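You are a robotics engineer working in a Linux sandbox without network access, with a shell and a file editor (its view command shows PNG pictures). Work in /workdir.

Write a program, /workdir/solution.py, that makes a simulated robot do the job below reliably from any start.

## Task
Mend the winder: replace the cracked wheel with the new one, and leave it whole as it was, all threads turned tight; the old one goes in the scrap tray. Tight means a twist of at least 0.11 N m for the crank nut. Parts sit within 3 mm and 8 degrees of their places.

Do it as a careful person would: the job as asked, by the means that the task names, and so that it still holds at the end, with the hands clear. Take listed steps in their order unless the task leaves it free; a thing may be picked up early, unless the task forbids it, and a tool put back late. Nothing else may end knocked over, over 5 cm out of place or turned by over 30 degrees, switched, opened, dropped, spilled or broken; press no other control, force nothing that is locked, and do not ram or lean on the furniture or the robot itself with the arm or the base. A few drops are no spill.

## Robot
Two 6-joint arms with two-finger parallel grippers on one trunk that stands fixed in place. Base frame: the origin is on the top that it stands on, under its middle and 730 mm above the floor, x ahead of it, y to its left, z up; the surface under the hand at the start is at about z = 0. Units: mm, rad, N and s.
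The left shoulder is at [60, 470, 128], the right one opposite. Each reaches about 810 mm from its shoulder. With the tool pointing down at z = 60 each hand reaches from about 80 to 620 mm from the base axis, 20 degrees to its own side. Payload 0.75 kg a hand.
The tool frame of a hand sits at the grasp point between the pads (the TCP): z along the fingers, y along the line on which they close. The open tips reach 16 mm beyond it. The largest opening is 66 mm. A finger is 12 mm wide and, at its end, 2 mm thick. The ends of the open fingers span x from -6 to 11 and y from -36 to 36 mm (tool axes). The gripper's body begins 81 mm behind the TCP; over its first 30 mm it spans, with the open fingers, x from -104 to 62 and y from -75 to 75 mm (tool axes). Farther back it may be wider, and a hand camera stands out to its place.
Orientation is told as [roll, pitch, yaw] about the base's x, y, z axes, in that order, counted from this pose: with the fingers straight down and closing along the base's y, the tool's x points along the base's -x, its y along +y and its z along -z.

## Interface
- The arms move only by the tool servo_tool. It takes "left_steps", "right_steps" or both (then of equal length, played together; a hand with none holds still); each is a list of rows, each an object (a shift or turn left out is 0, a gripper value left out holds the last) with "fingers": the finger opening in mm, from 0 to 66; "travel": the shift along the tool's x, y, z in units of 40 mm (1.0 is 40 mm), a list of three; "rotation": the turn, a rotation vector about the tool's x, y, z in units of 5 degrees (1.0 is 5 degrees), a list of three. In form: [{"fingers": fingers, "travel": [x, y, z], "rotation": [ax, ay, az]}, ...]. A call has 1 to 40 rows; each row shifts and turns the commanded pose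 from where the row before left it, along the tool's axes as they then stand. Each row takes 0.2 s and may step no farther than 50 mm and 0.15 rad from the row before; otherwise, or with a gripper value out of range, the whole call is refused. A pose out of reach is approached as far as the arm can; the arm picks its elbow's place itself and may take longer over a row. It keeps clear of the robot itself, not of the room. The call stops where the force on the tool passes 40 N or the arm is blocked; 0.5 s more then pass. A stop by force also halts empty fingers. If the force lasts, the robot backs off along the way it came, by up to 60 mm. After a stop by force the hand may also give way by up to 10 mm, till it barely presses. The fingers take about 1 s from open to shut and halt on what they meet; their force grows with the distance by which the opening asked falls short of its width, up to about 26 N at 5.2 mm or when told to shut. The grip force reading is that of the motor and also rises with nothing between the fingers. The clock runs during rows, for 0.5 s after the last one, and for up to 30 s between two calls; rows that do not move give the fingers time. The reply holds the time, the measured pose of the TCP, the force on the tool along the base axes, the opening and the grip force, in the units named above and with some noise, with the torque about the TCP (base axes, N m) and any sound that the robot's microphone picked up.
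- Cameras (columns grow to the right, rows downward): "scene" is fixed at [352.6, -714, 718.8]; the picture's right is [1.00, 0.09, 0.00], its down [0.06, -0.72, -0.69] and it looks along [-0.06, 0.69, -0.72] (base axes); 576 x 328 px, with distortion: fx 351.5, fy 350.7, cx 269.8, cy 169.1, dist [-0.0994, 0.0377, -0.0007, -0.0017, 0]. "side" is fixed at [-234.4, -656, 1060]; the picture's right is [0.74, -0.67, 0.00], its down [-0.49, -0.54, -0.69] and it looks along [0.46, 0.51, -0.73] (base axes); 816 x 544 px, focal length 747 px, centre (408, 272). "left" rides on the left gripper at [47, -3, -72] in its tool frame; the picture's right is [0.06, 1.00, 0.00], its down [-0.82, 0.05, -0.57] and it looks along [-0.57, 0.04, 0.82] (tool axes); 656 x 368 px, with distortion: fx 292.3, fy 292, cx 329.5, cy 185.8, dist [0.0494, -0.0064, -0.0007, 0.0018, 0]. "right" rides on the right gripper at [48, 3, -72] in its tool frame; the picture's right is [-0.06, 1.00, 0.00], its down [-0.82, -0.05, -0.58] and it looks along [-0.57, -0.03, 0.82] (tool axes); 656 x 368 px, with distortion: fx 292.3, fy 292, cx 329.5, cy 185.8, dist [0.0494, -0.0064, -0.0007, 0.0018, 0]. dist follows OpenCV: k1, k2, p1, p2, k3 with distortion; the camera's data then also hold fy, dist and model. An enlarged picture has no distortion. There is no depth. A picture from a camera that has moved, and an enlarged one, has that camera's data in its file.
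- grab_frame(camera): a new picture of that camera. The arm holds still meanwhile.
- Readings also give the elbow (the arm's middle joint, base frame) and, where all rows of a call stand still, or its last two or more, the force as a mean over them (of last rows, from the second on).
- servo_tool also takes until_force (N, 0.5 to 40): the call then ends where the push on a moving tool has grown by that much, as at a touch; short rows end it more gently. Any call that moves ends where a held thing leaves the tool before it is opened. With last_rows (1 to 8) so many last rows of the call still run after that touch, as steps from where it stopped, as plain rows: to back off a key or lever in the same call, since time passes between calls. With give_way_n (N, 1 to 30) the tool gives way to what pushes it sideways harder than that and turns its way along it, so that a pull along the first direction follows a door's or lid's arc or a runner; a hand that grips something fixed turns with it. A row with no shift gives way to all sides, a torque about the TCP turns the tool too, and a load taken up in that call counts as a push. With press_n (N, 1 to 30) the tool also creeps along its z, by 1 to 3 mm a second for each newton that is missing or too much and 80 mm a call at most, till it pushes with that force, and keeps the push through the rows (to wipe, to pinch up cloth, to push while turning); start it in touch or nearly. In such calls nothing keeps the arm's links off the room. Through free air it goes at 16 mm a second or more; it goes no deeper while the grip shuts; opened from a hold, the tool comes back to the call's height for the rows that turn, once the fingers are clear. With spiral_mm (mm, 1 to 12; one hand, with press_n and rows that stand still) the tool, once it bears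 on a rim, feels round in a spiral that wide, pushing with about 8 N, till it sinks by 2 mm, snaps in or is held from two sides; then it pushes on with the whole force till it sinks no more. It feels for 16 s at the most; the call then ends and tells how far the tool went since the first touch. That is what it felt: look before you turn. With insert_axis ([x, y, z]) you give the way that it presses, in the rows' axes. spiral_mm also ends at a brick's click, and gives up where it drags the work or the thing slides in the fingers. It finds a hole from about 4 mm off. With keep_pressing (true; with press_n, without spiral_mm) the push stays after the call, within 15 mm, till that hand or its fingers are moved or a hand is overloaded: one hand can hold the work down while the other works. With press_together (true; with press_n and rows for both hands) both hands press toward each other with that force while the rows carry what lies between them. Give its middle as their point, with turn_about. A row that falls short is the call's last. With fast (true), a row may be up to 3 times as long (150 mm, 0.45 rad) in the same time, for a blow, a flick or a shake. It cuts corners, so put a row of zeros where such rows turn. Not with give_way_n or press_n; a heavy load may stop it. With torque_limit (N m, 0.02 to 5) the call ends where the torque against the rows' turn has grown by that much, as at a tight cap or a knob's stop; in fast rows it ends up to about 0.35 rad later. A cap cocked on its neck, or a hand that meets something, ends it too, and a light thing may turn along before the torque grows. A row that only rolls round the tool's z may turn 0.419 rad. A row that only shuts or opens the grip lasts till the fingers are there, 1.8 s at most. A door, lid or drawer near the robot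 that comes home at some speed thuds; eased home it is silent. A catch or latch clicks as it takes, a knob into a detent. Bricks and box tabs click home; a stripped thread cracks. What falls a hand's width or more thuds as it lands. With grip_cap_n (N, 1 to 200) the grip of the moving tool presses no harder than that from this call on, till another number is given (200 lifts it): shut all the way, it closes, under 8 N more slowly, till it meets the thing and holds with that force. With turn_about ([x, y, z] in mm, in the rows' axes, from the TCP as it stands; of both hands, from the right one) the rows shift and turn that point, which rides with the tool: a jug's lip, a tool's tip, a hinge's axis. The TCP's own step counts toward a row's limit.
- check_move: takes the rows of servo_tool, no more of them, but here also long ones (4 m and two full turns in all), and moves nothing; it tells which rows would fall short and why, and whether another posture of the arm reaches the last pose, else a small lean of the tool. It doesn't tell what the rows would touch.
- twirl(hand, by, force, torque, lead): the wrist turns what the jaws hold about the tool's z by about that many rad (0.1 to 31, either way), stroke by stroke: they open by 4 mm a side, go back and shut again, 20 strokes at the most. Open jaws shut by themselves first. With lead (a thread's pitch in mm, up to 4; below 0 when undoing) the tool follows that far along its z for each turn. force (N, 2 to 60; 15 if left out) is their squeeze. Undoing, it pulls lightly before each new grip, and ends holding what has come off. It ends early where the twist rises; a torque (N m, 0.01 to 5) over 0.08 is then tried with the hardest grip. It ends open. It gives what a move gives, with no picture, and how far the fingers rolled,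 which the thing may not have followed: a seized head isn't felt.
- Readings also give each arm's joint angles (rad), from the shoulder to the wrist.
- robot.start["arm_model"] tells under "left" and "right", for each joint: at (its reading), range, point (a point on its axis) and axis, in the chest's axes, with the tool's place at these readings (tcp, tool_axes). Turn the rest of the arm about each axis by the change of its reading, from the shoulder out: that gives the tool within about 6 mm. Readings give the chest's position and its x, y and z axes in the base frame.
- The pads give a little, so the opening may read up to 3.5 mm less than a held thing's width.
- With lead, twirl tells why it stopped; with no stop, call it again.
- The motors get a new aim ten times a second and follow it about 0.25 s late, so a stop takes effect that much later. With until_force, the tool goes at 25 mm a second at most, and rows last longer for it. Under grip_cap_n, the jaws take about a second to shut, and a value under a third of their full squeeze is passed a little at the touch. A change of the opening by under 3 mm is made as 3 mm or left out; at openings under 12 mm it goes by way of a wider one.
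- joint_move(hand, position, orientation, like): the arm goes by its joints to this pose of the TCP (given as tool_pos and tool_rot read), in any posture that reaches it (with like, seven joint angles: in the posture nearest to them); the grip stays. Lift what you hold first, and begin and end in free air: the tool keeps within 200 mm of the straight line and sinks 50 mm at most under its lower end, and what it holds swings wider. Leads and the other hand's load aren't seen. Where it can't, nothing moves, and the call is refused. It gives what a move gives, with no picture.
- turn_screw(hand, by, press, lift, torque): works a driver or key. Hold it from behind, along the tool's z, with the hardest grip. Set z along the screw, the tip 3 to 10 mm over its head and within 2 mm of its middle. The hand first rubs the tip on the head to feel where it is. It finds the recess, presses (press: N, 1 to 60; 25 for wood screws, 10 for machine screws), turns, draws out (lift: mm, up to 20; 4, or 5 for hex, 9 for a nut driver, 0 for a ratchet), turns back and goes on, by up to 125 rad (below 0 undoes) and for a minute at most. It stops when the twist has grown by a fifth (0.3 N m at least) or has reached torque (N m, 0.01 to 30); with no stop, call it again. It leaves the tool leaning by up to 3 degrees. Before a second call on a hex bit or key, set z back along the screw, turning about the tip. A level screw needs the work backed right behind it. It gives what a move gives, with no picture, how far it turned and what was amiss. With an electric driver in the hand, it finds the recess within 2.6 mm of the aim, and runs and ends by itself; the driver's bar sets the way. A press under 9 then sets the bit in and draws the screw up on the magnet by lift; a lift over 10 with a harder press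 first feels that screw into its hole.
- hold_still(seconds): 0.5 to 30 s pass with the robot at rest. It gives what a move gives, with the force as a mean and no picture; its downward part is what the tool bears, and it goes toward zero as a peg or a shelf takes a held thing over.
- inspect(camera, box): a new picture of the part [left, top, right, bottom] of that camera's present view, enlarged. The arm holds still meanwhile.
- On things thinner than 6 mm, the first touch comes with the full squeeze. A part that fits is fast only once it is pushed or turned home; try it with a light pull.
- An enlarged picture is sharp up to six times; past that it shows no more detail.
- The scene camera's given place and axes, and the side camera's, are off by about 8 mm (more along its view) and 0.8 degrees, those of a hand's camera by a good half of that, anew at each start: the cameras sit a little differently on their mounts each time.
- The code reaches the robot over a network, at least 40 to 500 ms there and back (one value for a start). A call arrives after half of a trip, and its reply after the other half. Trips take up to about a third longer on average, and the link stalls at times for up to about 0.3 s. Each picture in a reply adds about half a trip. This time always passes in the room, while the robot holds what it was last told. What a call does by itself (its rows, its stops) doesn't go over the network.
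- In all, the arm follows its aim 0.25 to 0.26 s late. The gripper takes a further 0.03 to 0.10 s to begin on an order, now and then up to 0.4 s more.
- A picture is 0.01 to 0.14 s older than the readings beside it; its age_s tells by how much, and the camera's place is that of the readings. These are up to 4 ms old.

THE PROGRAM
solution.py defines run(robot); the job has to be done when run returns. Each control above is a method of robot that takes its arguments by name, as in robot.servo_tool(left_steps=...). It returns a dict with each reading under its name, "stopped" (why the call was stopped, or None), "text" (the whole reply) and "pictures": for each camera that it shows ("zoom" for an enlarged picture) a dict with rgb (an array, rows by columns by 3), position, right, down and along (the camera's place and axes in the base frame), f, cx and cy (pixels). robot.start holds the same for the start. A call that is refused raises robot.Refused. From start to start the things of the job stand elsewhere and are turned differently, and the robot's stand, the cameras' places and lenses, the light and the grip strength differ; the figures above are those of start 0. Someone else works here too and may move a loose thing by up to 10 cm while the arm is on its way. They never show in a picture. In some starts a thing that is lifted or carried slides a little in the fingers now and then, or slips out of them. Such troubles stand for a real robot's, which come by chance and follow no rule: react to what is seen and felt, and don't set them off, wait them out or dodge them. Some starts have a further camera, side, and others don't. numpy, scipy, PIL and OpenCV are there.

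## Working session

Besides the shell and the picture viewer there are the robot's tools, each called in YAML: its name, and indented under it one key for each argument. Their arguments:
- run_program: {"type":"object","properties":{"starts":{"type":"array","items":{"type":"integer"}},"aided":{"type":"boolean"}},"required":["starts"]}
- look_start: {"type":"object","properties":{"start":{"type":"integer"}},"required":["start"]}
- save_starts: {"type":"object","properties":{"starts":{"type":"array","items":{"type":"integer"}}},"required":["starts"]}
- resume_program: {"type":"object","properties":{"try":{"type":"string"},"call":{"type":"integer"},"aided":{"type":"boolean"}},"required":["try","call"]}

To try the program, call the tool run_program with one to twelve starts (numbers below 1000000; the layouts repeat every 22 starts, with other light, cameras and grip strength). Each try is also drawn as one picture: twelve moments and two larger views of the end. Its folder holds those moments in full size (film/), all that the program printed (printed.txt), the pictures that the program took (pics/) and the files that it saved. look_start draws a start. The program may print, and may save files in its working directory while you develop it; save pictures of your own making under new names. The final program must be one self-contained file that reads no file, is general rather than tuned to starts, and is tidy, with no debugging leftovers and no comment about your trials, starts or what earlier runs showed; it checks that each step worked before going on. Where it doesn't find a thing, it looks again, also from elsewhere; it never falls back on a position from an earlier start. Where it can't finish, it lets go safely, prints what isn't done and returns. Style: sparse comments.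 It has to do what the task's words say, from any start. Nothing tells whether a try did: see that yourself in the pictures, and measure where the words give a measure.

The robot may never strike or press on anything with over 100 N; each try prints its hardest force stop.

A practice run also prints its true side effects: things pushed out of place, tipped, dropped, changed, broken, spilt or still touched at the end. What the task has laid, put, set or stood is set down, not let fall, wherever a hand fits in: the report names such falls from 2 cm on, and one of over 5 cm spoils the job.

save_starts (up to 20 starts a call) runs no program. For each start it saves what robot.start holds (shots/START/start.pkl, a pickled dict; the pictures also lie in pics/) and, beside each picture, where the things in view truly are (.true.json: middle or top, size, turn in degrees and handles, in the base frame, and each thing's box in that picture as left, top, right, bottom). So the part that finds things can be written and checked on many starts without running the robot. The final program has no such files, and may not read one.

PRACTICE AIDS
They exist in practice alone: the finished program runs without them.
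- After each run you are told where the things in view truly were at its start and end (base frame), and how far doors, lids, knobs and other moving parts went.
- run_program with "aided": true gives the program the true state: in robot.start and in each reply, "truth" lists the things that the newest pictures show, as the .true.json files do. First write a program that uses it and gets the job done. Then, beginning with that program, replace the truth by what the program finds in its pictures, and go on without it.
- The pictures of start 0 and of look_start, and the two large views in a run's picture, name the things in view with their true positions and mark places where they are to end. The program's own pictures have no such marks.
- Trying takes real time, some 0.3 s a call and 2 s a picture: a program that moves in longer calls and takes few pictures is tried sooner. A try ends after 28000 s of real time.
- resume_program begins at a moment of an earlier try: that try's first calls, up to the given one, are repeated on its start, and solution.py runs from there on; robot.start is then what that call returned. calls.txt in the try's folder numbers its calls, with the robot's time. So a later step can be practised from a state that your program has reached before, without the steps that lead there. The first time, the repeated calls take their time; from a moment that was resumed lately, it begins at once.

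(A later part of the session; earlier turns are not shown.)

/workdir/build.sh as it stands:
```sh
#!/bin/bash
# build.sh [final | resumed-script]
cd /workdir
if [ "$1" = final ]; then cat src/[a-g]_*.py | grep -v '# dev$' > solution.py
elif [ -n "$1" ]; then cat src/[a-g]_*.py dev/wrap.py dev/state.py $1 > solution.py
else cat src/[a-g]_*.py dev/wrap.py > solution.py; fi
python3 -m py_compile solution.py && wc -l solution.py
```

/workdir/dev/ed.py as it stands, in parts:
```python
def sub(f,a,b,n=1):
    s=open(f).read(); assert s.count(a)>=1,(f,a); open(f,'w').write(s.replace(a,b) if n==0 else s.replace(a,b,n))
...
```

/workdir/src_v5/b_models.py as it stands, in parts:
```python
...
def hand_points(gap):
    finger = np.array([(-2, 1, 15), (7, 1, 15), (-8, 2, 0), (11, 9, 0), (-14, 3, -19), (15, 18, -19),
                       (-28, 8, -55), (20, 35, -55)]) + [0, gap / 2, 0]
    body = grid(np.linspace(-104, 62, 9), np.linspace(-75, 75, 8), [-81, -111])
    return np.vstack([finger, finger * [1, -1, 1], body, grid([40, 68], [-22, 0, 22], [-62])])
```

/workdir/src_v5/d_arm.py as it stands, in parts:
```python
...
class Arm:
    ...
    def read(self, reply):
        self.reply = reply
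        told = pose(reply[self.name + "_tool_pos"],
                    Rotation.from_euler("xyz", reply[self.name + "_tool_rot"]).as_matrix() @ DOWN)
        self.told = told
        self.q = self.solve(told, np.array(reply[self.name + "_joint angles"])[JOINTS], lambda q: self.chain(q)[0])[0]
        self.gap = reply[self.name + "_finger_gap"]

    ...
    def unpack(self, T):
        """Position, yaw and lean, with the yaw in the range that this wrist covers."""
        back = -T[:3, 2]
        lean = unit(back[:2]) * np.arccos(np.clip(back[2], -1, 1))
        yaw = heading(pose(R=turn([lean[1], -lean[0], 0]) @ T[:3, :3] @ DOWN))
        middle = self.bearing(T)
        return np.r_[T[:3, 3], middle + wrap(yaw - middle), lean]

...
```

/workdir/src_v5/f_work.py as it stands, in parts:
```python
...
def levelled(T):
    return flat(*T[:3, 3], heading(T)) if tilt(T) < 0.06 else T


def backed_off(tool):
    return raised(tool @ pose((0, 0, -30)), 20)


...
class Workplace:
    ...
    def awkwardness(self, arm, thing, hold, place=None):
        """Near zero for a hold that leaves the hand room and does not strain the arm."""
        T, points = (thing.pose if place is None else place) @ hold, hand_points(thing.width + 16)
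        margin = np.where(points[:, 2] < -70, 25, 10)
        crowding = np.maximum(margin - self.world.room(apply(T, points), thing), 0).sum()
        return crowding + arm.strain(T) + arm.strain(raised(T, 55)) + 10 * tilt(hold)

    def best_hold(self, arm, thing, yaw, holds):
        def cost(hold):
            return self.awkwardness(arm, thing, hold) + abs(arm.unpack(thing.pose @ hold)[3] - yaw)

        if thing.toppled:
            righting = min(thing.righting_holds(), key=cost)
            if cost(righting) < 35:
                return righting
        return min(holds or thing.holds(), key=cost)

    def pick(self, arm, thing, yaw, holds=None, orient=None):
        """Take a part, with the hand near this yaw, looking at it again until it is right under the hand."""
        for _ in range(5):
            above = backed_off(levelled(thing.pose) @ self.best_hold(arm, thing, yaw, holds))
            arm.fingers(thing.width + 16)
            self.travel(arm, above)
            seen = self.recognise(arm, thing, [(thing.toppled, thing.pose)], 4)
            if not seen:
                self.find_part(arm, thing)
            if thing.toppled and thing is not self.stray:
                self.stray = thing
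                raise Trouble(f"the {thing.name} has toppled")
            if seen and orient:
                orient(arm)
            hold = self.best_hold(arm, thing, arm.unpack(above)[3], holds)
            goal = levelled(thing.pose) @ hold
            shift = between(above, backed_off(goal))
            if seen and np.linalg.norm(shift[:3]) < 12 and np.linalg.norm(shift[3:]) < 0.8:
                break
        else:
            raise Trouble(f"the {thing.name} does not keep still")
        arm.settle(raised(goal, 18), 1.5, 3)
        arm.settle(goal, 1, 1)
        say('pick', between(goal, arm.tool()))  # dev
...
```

```bash
cd /workdir && python3 - <<'E'
exec(open('/workdir/dev/ed.py').read())
sub(F,'''        T, points = (thing.pose if place is None else place) @ hold, hand_points(thing.width + 16)''',
'''        T, points = (levelled(thing.pose) if place is None else place) @ hold, hand_points(thing.width + 16)''')
sub(F,'''    def best_hold(self, arm, thing, yaw, holds):
        def cost(hold):
            return self.awkwardness(arm, thing, hold) + abs(arm.unpack(thing.pose @ hold)[3] - yaw)
''','''    def best_hold(self, arm, thing, yaw, holds, turning_cost=1):
        def cost(hold):
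            return self.awkwardness(arm, thing, hold) + turning_cost * abs(arm.unpack(thing.pose @ hold)[3] - yaw)
''')
sub(F,'''        for _ in range(5):
            above = backed_off(levelled(thing.pose) @ self.best_hold(arm, thing, yaw, holds))
''','''        hold = self.best_hold(arm, thing, yaw, holds)
        for looks in range(5):
            above = backed_off(levelled(thing.pose) @ hold)
''')
sub(F,'''            hold = self.best_hold(arm, thing, arm.unpack(above)[3], holds)
''','''            hold = self.best_hold(arm, thing, arm.unpack(above)[3], holds, 1 + 3 * looks)
''')
E
sed -n '/take the crank off/,/take the cracked wheel off/p' runs/046_start177/log.txt | cut -c1-170 | tail -12; cat src/a_geo.py src/b_models.py
```

```text
[72 155s] see crank: n 87 share 0.94 d [0.3 0.5 0.1] [-0.2 -0.2  1.1] sd [0.2 0.2 0.6] [0.5 0.5 0.3]
[72 155s]     crank [280.7  -9.2  58.1] yaw 1.1 tip [-0.2  0.2] | tool [264.2  -9.4 177.4] yaw 0.1 tip [-0.5  0.5]
[75 162s] see crank: n 111 share 0.93 d [-1.1 -0.9  0.6] [-2.5 -0.4 -1.1] sd [0.1 0.2 0.4] [0.5 0.4 0.1]
[75 162s]     crank [279.8 -10.   58.6] yaw 0.1 tip [-0.6  2.7] | tool [281.5   0.  123.7] yaw 91.2 tip [0.1 0.3]
[76 164s] settled in 1 [-1.1  0.8 -0.2] [-6.  3.  3.]
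[80 170s] settled in 4 [0.8 0.3 0.9] [-4. -3.  1.]
[80 170s] pick [ 0.3   0.71  0.91 -0.   -0.    0.  ]
[84 185s] see held crank: n 96 share 0.92 d [-0.   0.1 -0.1] [-2.6  0.5  0.2] sd [0.1 0.2 0.3] [0.3 0.4 0.1]
[84 185s]     grip [-0.   9.1 15.8] yaw 89.9 tip [-0.2 -2.8]
[85 188s] settled in 1 [ 0.6 -0.5 -0.5] [1. 2. 6.]
[86 190s] set down [125.3 250.    1.6] yaw -164.4 tip [0.2 0.3] -1.5 1.6 27.7
[88 194s] ===== take the cracked wheel off
"""Replace the cracked wheel of the ball winder.

Every part is located by laying a 3-D model on the edges in a hand camera's picture.
Looks at the winder also calibrate the arms. Units: mm and rad; a pose is a 4 x 4 matrix.
"""
from collections import Counter
from dataclasses import dataclass
from itertools import accumulate

import cv2
import numpy as np
from scipy.optimize import linprog
from scipy.spatial.distance import cdist
from scipy.spatial.transform import Rotation


class Trouble(Exception):
    """A step did not work."""


# ---------------------------------------------------------------- geometry

EYE = np.eye(4)
DOWN = np.diag([-1.0, 1.0, -1.0])
QUARTER = np.pi / 2


def turn(vector):
    return cv2.Rodrigues(np.asarray(vector, float))[0]


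def axis_angle(R):
    return Rotation.from_matrix(R).as_rotvec()


def pose(p=(0, 0, 0), R=EYE[:3, :3]):
    T = np.eye(4)
    T[:3, :3], T[:3, 3] = R, p
    return T


def flat(x=0, y=0, z=0, yaw=0):
    return pose((x, y, z), turn([0, 0, yaw]))


def inv(T):
    return pose(-T[:3, :3].T @ T[:3, 3], T[:3, :3].T)


def apply(T, points):
    return np.asarray(points, float) @ T[:3, :3].T + T[:3, 3]


def twist(d):
    return pose(d[:3], turn(d[3:]))


def between(A, B):
    D = inv(A) @ B
    return np.r_[D[:3, 3], axis_angle(D[:3, :3])]


def raised(T, height):
    return flat(z=height) @ T


def heading(T):
    return np.arctan2(T[1, 0] - T[0, 1], T[0, 0] + T[1, 1])


def tilt(T):
    return np.arccos(np.clip(abs(T[2, 2]), 0, 1))


def wrap(angle, period=2 * np.pi):
    return (angle + period / 2) % period - period / 2


def spread(xy, z, tip, yaw):
    return np.diag(np.square([xy, xy, z, tip, tip, yaw]))


def grid(*lines):
    return np.stack(np.meshgrid(*lines), -1).reshape(-1, len(lines))


def cheapest(options, costs):
    """The option whose costs add up to the least; `costs` yields them one by one."""
    best, least = None, np.inf
    for option in options:
        for total in accumulate(costs(option)):
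            if total >= least:
                break
        else:
            best, least = option, total
    return best


def unit(v):
    return v / (np.linalg.norm(v, axis=-1, keepdims=True) + 1e-12)


# ---------------------------------------------------------------- models of the things

# A tone is log(R/G), log(B/G) and the log of the brightness relative to the table.
PALETTE = {
    "table": (0, 0, 0), "board": (-0.4, 0, -0.8), "plate": (0.4, -0.3, -0.7),
    "red": (0.9, -0.08, -0.8), "yellow": (0.14, -0.48, -0.2), "wood": (0.18, -0.33, -0.15),
    "brass": (0.25, -0.95, -0.4), "dark": (0, 0, -1.3), "white": (0, 0, 0.1),
    "drum": (0.04, -0.08, -0.2), "blue": (-0.35, 0.35, -0.8),
    "plate in glare": (0.17, -0.05, -0.4), "any ground": (-0.15, 0, -0.6), "any pale": (0.04, -0.13, -0.2),
}
COLOUR = {name: i for i, name in enumerate(PALETTE)}
TONES = np.array(list(PALETTE.values()), np.float32)
FAR, NEAR = -1, 1
BOARD_TOP, TRAY_FLOOR, HANDLE = 8, 12, 49.5
WHEEL_SEAT, CRANK_SEAT, BOSS_TOP, NUT_SEAT, THREAD_END, STUD_TOP = 30, 58, 68, 69, 75, 80


def ring(radius, count, x=0, y=0):
    angle = (np.arange(count) + 0.5) * 2 * np.pi / count
    outward = np.c_[np.cos(angle), np.sin(angle)]
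    return outward * radius + [x, y], outward


def rectangle(half_width, y0, y1, counts, margin):
    corners = np.array([[-half_width, y0], [half_width, y0], [half_width, y1], [-half_width, y1]], float)
    points, outward = [], []
    for i in range(4):
        a, b = corners[i], corners[(i + 1) % 4]
        t = unit(b - a)
        points.append(np.linspace(a + margin * t, b - margin * t, counts[i % 2]))
        outward.append(np.tile([t[1], -t[0]], (counts[i % 2], 1)))
    return np.vstack(points), np.vstack(outward)


def edge_rows(points, outward, tangent, inside, outside=None, side=0, weight=1.0):
    rows = np.zeros((len(points), 13))
    rows[:, :3], rows[:, 3:6], rows[:, 6:9] = points, outward, tangent
    rows[:, 9:] = COLOUR[inside], COLOUR.get(outside, -1), side, weight
    return rows


class Model:
    """Solids that tell what hides what, and the edges that are sought in pictures."""

    def __init__(self):
        self.solids, self.lines, self.rods = [], [], []

    def box(self, low, high, colour, at=EYE, is_round=False):
        low, high = np.array(low, float), np.array(high, float)
        self.solids.append((at @ pose((low + high) / 2), (high - low) / 2, is_round, COLOUR[colour]))

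    def cylinder(self, radius, z0, z1, colour, at=EYE):
        self.box([-radius, -radius, z0], [radius, radius, z1], colour, at, True)

    def outline(self, shape, z, inside, outside=None, side=0, weight=1.0, at=EYE):
        points, outward = shape
        outward = np.c_[outward, np.zeros(len(points))] @ at[:3, :3].T
        points = apply(at, np.c_[points, np.full(len(points), z)])
        self.lines.append(edge_rows(points, outward, np.cross(at[:3, 2], outward), inside, outside, side, weight))

    def rod(self, r0, r1, z0, z1, colour, count, at=EYE):
        self.rods.append((r0, r1, z0, z1, colour, count, at))

    def corners(self):
        return np.vstack([apply(at, grid([-1, 1], [-1, 1], [-1, 1]) * half) for at, half, _, _ in self.solids])

    def moved(self, T):
        m, R = Model(), T[:3, :3].T
        m.solids = [(T @ at, *rest) for at, *rest in self.solids]
        m.rods = [(*rest, T @ at) for *rest, at in self.rods]
        m.lines = [np.c_[apply(T, r[:, :3]), r[:, 3:6] @ R, r[:, 6:9] @ R, r[:, 9:]] for r in self.lines]
        return m

    def gaps(self, points):
        gaps = []
        for at, half, is_round, _ in self.solids:
            p = np.abs(apply(inv(at), points))
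            if is_round:
                p = np.c_[np.hypot(p[:, 0], p[:, 1]), np.zeros(len(p)), p[:, 2]]
            gaps.append(np.linalg.norm(np.maximum(p - half, 0), axis=1))
        return np.array(gaps)

    def distance(self, points):
        return self.gaps(points).min(0)

    def skin(self, count=260):
        """Points spread evenly over the surface, with their normals and colours."""
        corners = self.corners()
        points = np.random.default_rng(0).uniform(corners.min(0) - 1, corners.max(0) + 1, (20000, 3))
        points = points[abs(self.distance(points) - 0.5) < 0.45][:count]
        normals = unit(np.array([self.distance(points + d) - self.distance(points - d) for d in np.eye(3) / 50]).T)
        return points - normals / 2, normals, np.array([solid[3] for solid in self.solids])[self.gaps(points).argmin(0)]

    def edges(self, eye):
        rows = list(self.lines)
        for r0, r1, z0, z1, colour, count, at in self.rods:
            x, y, z = apply(inv(at), eye)
            cosine = (r0 + (r1 - r0) * (z - z0) / (z1 - z0)) / (np.hypot(x, y) + 1e-9)
            for sign in (1, -1):
                angle = np.arctan2(y, x) + sign * np.arccos(np.clip(cosine, -1, 1))
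                out = np.array([np.cos(angle), np.sin(angle), 0])
                a, b = apply(at, [out * r0 + [0, 0, z0], out * r1 + [0, 0, z1]])
                rows.append(edge_rows(np.linspace(a, b, count), at[:3, :3] @ out, unit(b - a), colour,
                                      weight=float(abs(cosine) < 0.7)))
        return np.vstack(rows)


def board_model():
    """The parts board, and the space that the leaflet behind it may take up."""
    m = Model()
    m.box([-110, -440, 0], [110, 340, 8], "board")
    m.box([0, -300, 0], [3, 215, 330], "white", pose((130, 0, 0), turn([0, 0.63, 0])))
    return m


def winder_model(wheel=None):
    """The origin is on the table under the axle; the spindle stands toward -y."""
    m = Model()
    m.box([-65, -175, 12], [65, 75, 25], "plate")
    plate = rectangle(65, -175, 75, (26, 50), 4)
    m.outline(plate, 25, "plate", side=FAR)
    m.outline(plate, 13.8, "plate", side=NEAR, weight=0.3)
    for x in (-53.1, 53.1):
        for y in (-163, 63.1):
            m.outline(ring(3.85, 12, x, y), 27.2, "white", "plate")
    drum = pose((0, -91.6, 0))
    m.cylinder(36, 26, 44.4, "drum", drum)
    m.cylinder(15, 44, 76, "drum", drum)
    m.outline(ring(36, 60), 44.4, "drum", side=FAR, at=drum)
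    spindle = pose((0, -101.9, 81.2), turn([0.52, 0, 0]))
    m.cylinder(41.8, -3, 1, "red", spindle)
    m.cylinder(19, 0, 89, "red", spindle)
    m.outline(ring(41.8, 60), -1, "red", at=spindle)
    m.rod(20.7, 17.05, 11, 84, "red", 14, spindle)
    m.cylinder(3.5, 26, STUD_TOP, "drum")
    m.cylinder(5, 26, 150, "drum", pose((38, -157, 0)))
    if wheel:
        wheel_model(wheel, m, flat(z=WHEEL_SEAT))
    else:
        m.cylinder(16, 26, WHEEL_SEAT, "white")
        m.outline(ring(16, 48), WHEEL_SEAT, "white", "plate in glare", side=FAR)
        m.outline(ring(16, 48), WHEEL_SEAT, "white", "plate in glare", side=NEAR, weight=0.3)
        m.outline(ring(2.1, 16), STUD_TOP, "white", "plate in glare")
    return m


def wheel_model(colour, m=None, at=EYE):
    m = m or Model()
    m.cylinder(55, 0.5, 10.5, "dark", at)
    m.cylinder(51.1, 0, 12, colour, at)
    m.cylinder(20, 12, 28, colour, at)
    m.box([-9, -9, 28], [9, 9, 38], colour, at)
    m.outline(ring(51.1, 96), 12, "any pale", "dark", at=at)
    m.outline(ring(55, 64), 10.2, "dark", side=FAR, weight=0.3, at=at)
    if at is EYE:
        m.outline(ring(4.2, 24), 38, colour, colour)
    return m


def crank_model():
    """The origin is under the middle of the square hole; the handle stands toward +y."""
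    m = Model()
    for x0, y0, x1, y1 in ((-16, -17, 16, -9.5), (-16, 9.5, 16, 60), (-16, -10, -9.5, 10), (9.5, -10, 16, 10)):
        m.box([x0, y0, 0], [x1, y1, 10], "wood")
    points, outward = rectangle(9.5, -9.5, 9.5, (10, 10), 1.5)
    for shape in (rectangle(16, -17, 60, (14, 30), 2), (points, -outward)):
        m.outline(shape, 9.7, "wood", side=FAR)
        m.outline(shape, 0.3, "wood", side=NEAR)
    handle = pose((0, HANDLE, 0))
    m.cylinder(8.6, 10, 52, "plate", handle)
    m.rod(8.6, 8.6, 18, 42, "plate", 10, handle)
    return m


def nut_model(top=True, underside=False):
    """The underside has a collar."""
    m = Model()
    m.cylinder(12.3, 3, 14, "brass")
    m.cylinder(8.5, 0, 3, "brass")
    upper, lower = [(12.05, 64, 14, 1), (4, 32, 14, 1)], [(12.05, 64, 3, 1), (8.9, 24, 0, 0.2), (4, 32, 0, 1)]
    for radius, count, z, weight in upper * top + lower * underside:
        m.outline(ring(radius, count), z, "brass", "brass", weight=weight)
    if top and underside:
        m.rod(12.8, 12.8, 5, 12, "brass", 6)
    return m


def tray_model():
    m = Model()
    m.box([-79, -79, 0], [79, 79, TRAY_FLOOR - BOARD_TOP], "blue")
    for side in range(4):
        m.box([76, -79, 0], [79, 79, 29], "blue", flat(yaw=side * QUARTER))
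    return m


def finger_model(gap):
    m = Model()
    for sign in (1, -1):
        for a, b, outward, count in (((6.5, 0, 16), (-0.2, 0, 16), (0, -1, 0), 10),
                                     ((8.47, 2.28, 14.2), (13.85, 15.29, -14), (1, 0, 0), 20),
                                     ((-2.32, 0.15, 14.2), (-12.38, 2.89, -14), (0, -1, 0), 20)):
            a, b = (np.add([a, b], [0, gap / 2, 0])) * [1, sign, 1]
            m.lines.append(edge_rows(np.linspace(a, b, count), np.multiply(outward, [1, sign, 1]),
                                     unit(b - a), "dark", "any ground"))
    return m


FINGER_OUTLINE = np.array([(8.1, 0, 16), (8.1, 1.5, 16), (14.8, 17.6, -19), (15.5, 110, -19),
                           (-40, 110, -60), (-29, 7, -60), (-1.7, 0, 16)])


def hand_points(gap):
    finger = np.array([(-2, 1, 15), (7, 1, 15), (-8, 2, 0), (11, 9, 0), (-14, 3, -19), (15, 18, -19),
                       (-28, 8, -55), (20, 35, -55)]) + [0, gap / 2, 0]
    body = grid(np.linspace(-104, 62, 9), np.linspace(-75, 75, 8), [-81, -111])
    return np.vstack([finger, finger * [1, -1, 1], body, grid([40, 68], [-22, 0, 22], [-62])])
```

```bash
cd /workdir && cat src/c_vision.py
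```

```text
# ---------------------------------------------------------------- vision

def tone(rgb):
    level = np.log(rgb + 8)
    return np.stack([level[..., 0] - level[..., 1], level[..., 2] - level[..., 1], level.mean(-1)], -1)


class View:
    def __init__(self, picture):
        self.rgb = cv2.GaussianBlur(picture["rgb"].astype(np.float32), (0, 0), 0.7)
        self.size = np.array(self.rgb.shape[1::-1])
        axes = np.array([picture["right"], picture["down"], picture["along"]]).T
        self.told = pose(picture["position"], Rotation.from_matrix(axes).as_matrix())
        self.focal = np.array([picture["f"], picture.get("fy", picture["f"])])
        self.centre = np.array([picture["cx"], picture["cy"]]) - 0.5
        self.dist = np.array(picture.get("dist", np.zeros(5)), float)
        self.clear = np.ones(self.rgb.shape[:2], np.float32)
        self.tones = tone(cv2.GaussianBlur(self.rgb, (0, 0), 0.8))
        self.tones[..., 2] -= np.percentile(self.tones[..., 2], 92)

    def project(self, points):
        n = points[..., :2] / np.maximum(points[..., 2:], 1e-3)
        if self.dist.any():
            k1, k2, p1, p2 = self.dist[:4]
            x, y = n[..., 0], n[..., 1]
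            r = np.minimum(x * x + y * y, 3)
            gain = 1 + k1 * r + k2 * r * r
            n = np.stack([x * gain + 2 * p1 * x * y + p2 * (r + 2 * x * x),
                          y * gain + p1 * (r + 2 * y * y) + 2 * p2 * x * y], -1)
        return n * self.focal + self.centre

    def rays(self, pixels):
        rays = np.c_[(pixels - self.centre) / self.focal, np.ones(len(pixels))]
        for _ in range(5 if self.dist.any() else 0):
            rays[:, :2] += (pixels - self.project(rays)) / self.focal
        return rays

    def hide(self, corners):
        points = np.vstack([np.linspace(a, b, 8) for a, b in zip(corners, np.roll(corners, -1, 0))])
        cover = np.zeros(self.clear.shape, np.uint8)
        cv2.fillPoly(cover, [np.clip(self.project(points), -9999, 9999).round().astype(np.int32)], 1)
        self.clear *= 1 - cv2.dilate(cover, np.ones((11, 11)))

    def hide_fingers(self, mount, gap):
        for sign in (1, -1):
            self.hide(apply(inv(mount), (FINGER_OUTLINE + [0, gap / 2, 0]) * [1, sign, 1]))

    def from_above(self, at, half_size, step):
        """The tones on the x-y plane of `at` (camera frame), and where that plane is seen."""
        line = np.arange(-round(half_size / step), round(half_size / step) + 1) * step
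        points = apply(at, np.stack([*np.meshgrid(line, line), np.zeros((len(line),) * 2)], -1))
        pixels = np.clip(self.project(points), -99, 9999)
        return sample(self.tones, pixels), sample(self.clear, pixels) * (points[..., 2] > 10), line


def sample(image, pixels):
    pixels = pixels.astype(np.float32)
    return cv2.remap(image, pixels[..., 0], pixels[..., 1], cv2.INTER_LINEAR)


def likeness(tones, colour):
    """How well the hue matches, from 0 to 1."""
    hue = np.array(PALETTE[colour][:2], np.float32)
    size = np.linalg.norm(hue)
    if size < 0.1:
        return np.exp(-np.square(tones[..., :2] / 0.16).sum(-1) / 2)
    along = tones[..., :2] @ hue / size
    across = tones[..., 0] * hue[1] / size - tones[..., 1] * hue[0] / size
    return np.clip(along / size * 3 - 1, 0, 1) * np.exp(-np.square(across / (0.06 + 0.16 * size)) / 2)


def cast(scene, rays):
    """Depth and colour of what each ray meets; a scene is a list of (model, pose in the camera)."""
    depth, colour = np.full(len(rays), np.inf), np.full(len(rays), COLOUR["table"])
    for model, T in scene:
        for at, half, is_round, paint in model.solids:
            M = inv(T @ at)
            eye, d = M[:3, 3], rays @ M[:3, :3].T
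            d[np.abs(d) < 1e-9] = 1e-9
            a, b = (-half - eye) / d, (half - eye) / d
            enter, leave = np.minimum(a, b).max(1), np.maximum(a, b).min(1)
            if is_round:
                A, B = np.square(d[:, :2]).sum(1), d[:, :2] @ eye[:2]
                root = np.sqrt(np.maximum(B * B - A * (eye[:2] @ eye[:2] - half[0] ** 2), 0))
                enter, leave = np.maximum(enter, (-B - root) / A), np.minimum(leave, (root - B) / A)
            hit = (enter < leave) & (enter > 0) & (enter < depth)
            depth[hit], colour[hit] = enter[hit], paint
    return depth, colour


def surface(scene, points):
    """The height of what lies uppermost at each (x, y); here the scene's poses are in the base frame."""
    far = 1e6
    to_eye = inv(pose((0, 0, far), DOWN))
    rays = apply(to_eye, np.c_[points, np.zeros(len(points))]) / far
    return np.maximum(far - cast([(model, to_eye @ T) for model, T in scene], rays)[0], 0)


class Relief:
    """A map of the heights round a place, with thin things left out."""

    def __init__(self, scene, centre):
        line = np.arange(-250, 251, 2.5)
        self.corner = centre + line[0]
        heights = surface(scene, centre + grid(line, line)).reshape(len(line), -1).astype(np.float32)
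        self.heights = cv2.erode(heights, np.ones((3, 3)))

    def under(self, points):
        cell = np.clip((points[..., :2] - self.corner) / 2.5 + 0.5, 0, len(self.heights) - 1).astype(int)
        return self.heights[cell[..., 1], cell[..., 0]]

    def lay(self, points, places):
        """Poses that just touch the ground, given (x, y, yaw, tip about x, tip about y) of the points' middle."""
        poses = np.tile(EYE, (len(places), 1, 1))
        poses[:, :3, :3] = Rotation.from_euler("zxy", places[:, 2:]).as_matrix()
        poses[:, :2, 3] = places[:, :2] - poses[:, :2, :3] @ points.mean(0)
        points = points @ poses[:, :3, :3].transpose(0, 2, 1) + poses[:, None, :3, 3]
        poses[:, 2, 3] = (self.under(points) - points[..., 2]).max(1)
        return poses

    def ways_to_lie(self, stance, place):
        """Level; and where there is a step in the ground, also as given and propped up on that step."""
        T = self.lay(stance.skin[0], place[None])[0]
        sole = apply(T, stance.sole)[:, :2]
        offsets = sole - sole.mean(0)
        near = self.under(np.vstack([sole, sole + 10 * unit(offsets)])).reshape(2, -1)
        poses = [flat(*T[:2, 3], z, heading(T)) for z in {near[0].max(), near.min()}]
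        if np.ptp(near) > 1:
            uphill = unit((near - near.mean()).sum(0) @ offsets)
            tips = np.arcsin(min(1.25 * np.ptp(near) / np.ptp(offsets @ uphill), 0.8)) * uphill[::-1] * [1, -1]
            poses += [T, self.lay(stance.skin[0], np.r_[place[:3], tips][None])[0]]
        return poses


def visible_edges(view, model, T, others):
    rows = model.edges(inv(T)[:3, 3])
    points, outward = apply(T, rows[:, :3]), rows[:, 3:6] @ T[:3, :3].T
    pixels = view.project(points)
    tangent = unit(view.project(points + 0.1 * rows[:, 6:9] @ T[:3, :3].T) - pixels)
    normal = tangent[:, ::-1] * [1, -1]
    normal *= np.sign(((view.project(points + 0.1 * outward) - pixels) * normal).sum(1))[:, None]
    keep = (points[:, 2] > 20) & (pixels > 5).all(1) & (pixels < view.size - 6).all(1)
    upward = np.cross(rows[:, 3:6], rows[:, 6:9]) @ T[:3, :3].T
    keep &= (rows[:, 11] * (outward * points).sum(1) * (upward * points).sum(1) >= 0) & (rows[:, 12] > 0)
    pixels = np.clip(pixels, 0, view.size)
    keep &= sample(view.clear, pixels[None])[0] > 0.5
    scene = [(model, T), *others]
    probe = max(3, 1.0 * view.focal[0] / np.median(points[:, 2]))
    inner_depth, _ = cast(scene, view.rays(pixels - probe * normal))
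    outer_depth, behind = cast(scene, view.rays(pixels + probe * normal))
    keep &= np.minimum(inner_depth, outer_depth) > points[:, 2] * (1 - 4 * probe / view.focal[0]) - 3
    step = TONES[np.where(rows[:, 10] < 0, behind, rows[:, 10]).astype(int)] - TONES[rows[:, 9].astype(int)]
    contrast = step * [1, 1, 0.12]
    strength = (contrast * step).sum(1)
    shiny = rows[:, 9] == rows[:, 10]
    keep &= shiny | (strength > 0.015)
    return rows[keep], pixels[keep], normal[keep], contrast[keep] / (strength[keep, None] + 1e-9)


def seek_edges(view, pixels, normal, contrast, reach):
    """How far along each normal the expected step in tone (any step, if none is given) lies."""
    offsets = np.arange(-reach - 3, reach + 3.01, 0.5)
    line = pixels[:, None] + offsets[None, :, None] * normal[:, None]
    sideways = (normal[:, ::-1] * [1, -1])[:, None]
    profile = sum(sample(view.rgb, line + k * sideways) for k in (-1.2, 0, 1.2)) / 3
    tones = tone(profile)
    step = (tones[:, 9:-3] + tones[:, 10:-2] - tones[:, 2:-10] - tones[:, 3:-9]) / 2
    rise = np.where(contrast.any(1, keepdims=True), (step * contrast[:, None]).sum(-1),
                    np.linalg.norm(step * [2.5, 2.5, 2], axis=-1))
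    offsets = offsets[6:-6]
    peak = np.zeros(rise.shape, bool)
    peak[:, 1:-1] = (rise[:, 1:-1] >= rise[:, :-2]) & (rise[:, 1:-1] >= rise[:, 2:])
    score = peak * np.minimum(rise, 1) * (1 - 0.5 * (offsets / reach) ** 2)
    i, j = np.arange(len(pixels)), score.argmax(1)
    ramp = profile[i[:, None], j[:, None] + np.arange(13)]
    first = ramp[:, :2].mean(1, keepdims=True)
    change = ramp[:, -2:].mean(1, keepdims=True) - first
    part = np.clip(((ramp - first) * change).sum(-1) / (np.square(change).sum(-1) + 1e-6), 0, 1)
    return offsets[j] + np.clip((0.5 - part).sum(1) / 2, -1.5, 1.5), (score[i, j] > 0) & (rise[i, j] > 0.25)


@dataclass
class Fit:
    pose: np.ndarray
    cov: np.ndarray
    count: int = 0
    share: float = 0.0


def fit_edges(view, model, expected, cov, others=(), start=None, reach=5):
    """The model's pose in the camera that best suits both its edges and what was expected."""
    T = expected if start is None else start
    reach = max(reach * view.focal[0] / np.linalg.norm(T[:3, 3]), 8)
    prior = np.linalg.inv(cov)
    nudges = [(twist(axis * h), h) for axis, h in zip(np.eye(6), [1e-2] * 3 + [1e-4] * 3)]
    for span in [r for r in (40, 28, 20, 12, 8, 5) if r <= reach] + [3.5, 3]:
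        rows, pixels, normal, contrast = visible_edges(view, model, T, others)
        if len(rows) < 12:
            return Fit(expected, cov)
        offset, found = seek_edges(view, pixels, normal, contrast, span)
        goal = pixels + offset[:, None] * normal

        def misses(at):
            return ((goal - view.project(apply(at, rows[:, :3]))) * normal).sum(1)

        for i in range(4):
            miss = misses(T)
            slope = np.stack([(miss - misses(T @ nudge)) / h for nudge, h in nudges], 1)
            scale = max(span / (2 + i), 0.8)
            weight = found * rows[:, 12] / (1 + (miss / scale) ** 2) ** 2 / (1.5 * scale) ** 2
            information = slope.T @ (slope * weight[:, None]) + prior
            T = T @ twist(np.linalg.solve(information, slope.T @ (weight * miss) - prior @ between(expected, T)))
    good = found & (np.abs(miss) < 1.3 + view.focal[0] / 1500)
    return Fit(T, np.linalg.inv(information), int(good.sum()), float(np.average(good, weights=rows[:, 12])))


def best_fit(view, model, expected, cov, others, reach, starts=()):
    """Fit from the expected pose; unless that is plainly right, from other starts as well."""
    fits = []
    for start in [*starts, expected] + [expected @ flat(*xy) for xy in ring(0.8 * reach, 5)[0]]:
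        fits.append(fit_edges(view, model, expected, cov, others, start, reach))
        if fits[-1].share > 0.85:
            break
    return max(fits, key=lambda fit: fit.count * fit.share)


def match_patterns(views, patterns, centre, half_size, yaws, step=2.5, count=3):
    """The best places (x, y, yaw) for flat patterns of tone, seen in (view, camera pose) pairs."""
    scores = 0
    for view, camera in views:
        for height, size, feature, shape in patterns:
            tones, seen, line = view.from_above(inv(camera) @ flat(*centre, height), half_size + size, step)
            image = (feature(tones) * seen).astype(np.float32)
            n = round(size / step)
            x, y = np.meshgrid(*[np.arange(-n, n + 1) * step] * 2)
            layers = []
            for yaw in yaws:
                kernel = shape(x * np.cos(yaw) + y * np.sin(yaw), y * np.cos(yaw) - x * np.sin(yaw)).astype(np.float32)
                kernel /= np.where(kernel < 0, max(-kernel[kernel < 0].sum(), 1), kernel[kernel > 0].sum())
                layers.append(cv2.filter2D(image, -1, kernel))
            middle, m = len(line) // 2, int(half_size / step)
            scores = scores + np.array(layers)[:, middle - m:middle + m + 1, middle - m:middle + m + 1]
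    line = np.arange(-m, m + 1) * step
    places = []
    for _ in range(count):
        k, i, j = np.unravel_index(scores.argmax(), scores.shape)
        places.append((scores[k, i, j], centre[0] + line[j], centre[1] + line[i], yaws[k]))
        scores[:, max(i - 8, 0):i + 9, max(j - 8, 0):j + 9] = -9
    return places


def colour_gains(view, scene):
    """For each pixel and colour: how much better that colour explains it than what is known to stand there."""
    pixels = grid(*[np.arange(1, n, 3) for n in view.size])
    known = cast(scene, view.rays(pixels))[1].astype(np.uint8).reshape(len(np.unique(pixels[:, 1])), -1)
    known = cv2.resize(known, tuple(view.size), interpolation=cv2.INTER_NEAREST)
    like = [likeness(view.tones, colour) for colour in PALETTE]
    explained = np.max([cv2.dilate(np.uint8(known == i), np.ones((5, 5))) * each for i, each in enumerate(like)], 0)
    return [((each - np.maximum(explained, 0.35)) * view.clear).astype(np.float32) for each in like]


def colour_score(view, gains, skin, poses):
    """How much of the picture a part with this skin would explain in each of the poses (camera frame)."""
    points, normals, colours = skin
    R = poses[:, :3, :3].transpose(0, 2, 1)
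    seen = points @ R + poses[:, None, :3, 3]
    area = np.maximum(-(normals @ R * unit(seen)).sum(-1), 0) / np.square(seen).sum(-1)
    pixels = np.clip(view.project(seen), -9, 9999)
    return sum((area[:, colours == c] * sample(gains[c], pixels[:, colours == c])).sum(1)
               for c in np.unique(colours)) / len(points) * 4


def search(score, centre, span, step):
    """The best score and the numbers that give it, found by an ever narrower random search."""
    random = np.random.default_rng(0)
    crowd = centre + random.uniform(-1, 1, (3000, len(span))) * span
    for scale in np.geomspace(1, 0.12, 10):
        best = crowd[np.argsort(-score(crowd))[:40]]
        crowd = np.vstack([best, np.repeat(best, 10, 0) + random.normal(size=(400, len(span))) * step * scale])
    return score(best[:1])[0], best[0]


def disc(inner, outer, gap=3):
    return lambda x, y: 1.0 * (np.hypot(x, y) < inner) - (abs(np.hypot(x, y) - (inner + gap + outer) / 2)
                                                         < (outer - inner - gap) / 2)


def slab(half_width, y0, y1, border):
    def shape(x, y):
        beyond = np.maximum(abs(x) - half_width, np.maximum(y0 - y, y - y1))
        return 1.0 * (beyond < 0) - ((beyond > 3) & (beyond < border))
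    return shape


def rim(inner, outer):
    return lambda x, y: 1.0 * (abs(np.hypot(x, y) - (inner + outer) / 2) < (outer - inner) / 2) - (
        abs(np.hypot(x, y) - inner + 8) < 5)


def hue_of(*colours):
    return lambda tones: np.max([likeness(tones, colour) for colour in colours], 0)


def blueness(tones):
    return likeness(tones, "blue") - np.maximum(hue_of("board", "plate")(tones), brightness(tones)) / 2


def off_board(tones):
    return -likeness(tones, "board")


def darkness(tones):
    return np.clip(-tones[..., 2], 0, 1.5)


def brightness(tones):
    return likeness(tones, "white") * np.clip(1 + tones[..., 2], 0, 1)


def whiteness(tones):
    return brightness(tones) - 2 * likeness(tones, "yellow")


def zoom_box(lens, points, margin=14):
    pixels = lens.project(points)
    low, high = pixels.min(0) - margin, pixels.max(0) + margin
    half = np.maximum((high - low) / 2, [90, 50])
    half = np.minimum(np.maximum(half, half[::-1] * [1.2, 0.56]), lens.size / 2)
    middle = np.clip((low + high) / 2, half, lens.size - half)
    return np.r_[middle - half, middle + half].round()


def boss_yaw(view, wheel):
    """How far the square boss is turned in the wheel's frame (camera pose), and how clear that is."""
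    step = 0.15
    tones, seen, line = view.from_above(wheel @ flat(z=37.7), 14, step)
    image = cv2.GaussianBlur(tones[..., 2], (0, 0), 1.2)
    gx, gy = cv2.Scharr(image, -1, 1, 0) * seen, cv2.Scharr(image, -1, 0, 1) * seen
    yaws = np.radians(np.arange(0, 360))
    out = np.c_[np.cos(yaws), np.sin(yaws)]
    sides = []
    for half in np.arange(8, 10.1, 0.25):
        points = half * out[:, None] + np.linspace(-7, 7, 29)[None, :, None] * (out[:, ::-1] * [-1, 1])[:, None]
        pixels = (points - line[0]) / step
        sides.append(np.abs(np.median(sample(gx, pixels) * out[:, :1] + sample(gy, pixels) * out[:, 1:], 1)))
    score = np.sqrt(np.max(sides, 0)).reshape(4, 90).sum(0)
    score = score + np.roll(score, 1) + np.roll(score, -1)
    return wrap(yaws[score.argmax()], np.pi / 2), score.max() / (np.median(score) + 1e-9)


def mirrored(wheel):
    """The other pose (camera frame) in which a wheel's rim looks the same."""
    near = 51.1 * unit(inv(wheel)[:2, 3])
    axis = unit(unit(apply(wheel, [[*near, 12], [*-near, 12]])).sum(0))
    return pose(R=turn(np.pi * axis)) @ wheel


def is_reversed(view, nut):
    """Whether the nut (camera pose) shows a collar where its top should be, or a smooth face for its underside."""
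    eye = unit(inv(nut)[:3, 3] - [0, 0, 7])
    radii, roughness = np.arange(5.6, 11, 0.1), []
    spokes = ring(1, 90)[0][:, None] * radii[:, None]
    for z in (11, 14) if eye[2] > 0 else (0, 3):
        pixels = view.project(apply(nut, np.dstack([spokes, np.full(spokes.shape[:2], z)])))
        clear = sample(view.clear, pixels).min(1) > 0.5
        if abs(eye[2]) < 0.4 or clear.mean() < 0.5:
            return False
        level = cv2.blur(np.log(sample(view.rgb, pixels)[clear, :, :2] + 8).mean(-1), (1, 5))
        roughness.append(np.percentile(np.sqrt(np.polyfit(radii, level.T, 2, full=True)[1] / len(radii)), 70))
    say('roughness', np.round(roughness, 3) * 1e3, eye)  # dev
    return (min(roughness) > 0.021) == (eye[2] > 0)
```

```bash
cd /workdir && ./build.sh && rm -rf src_v6 && cp -r src src_v6
```

```text
2134 solution.py
```

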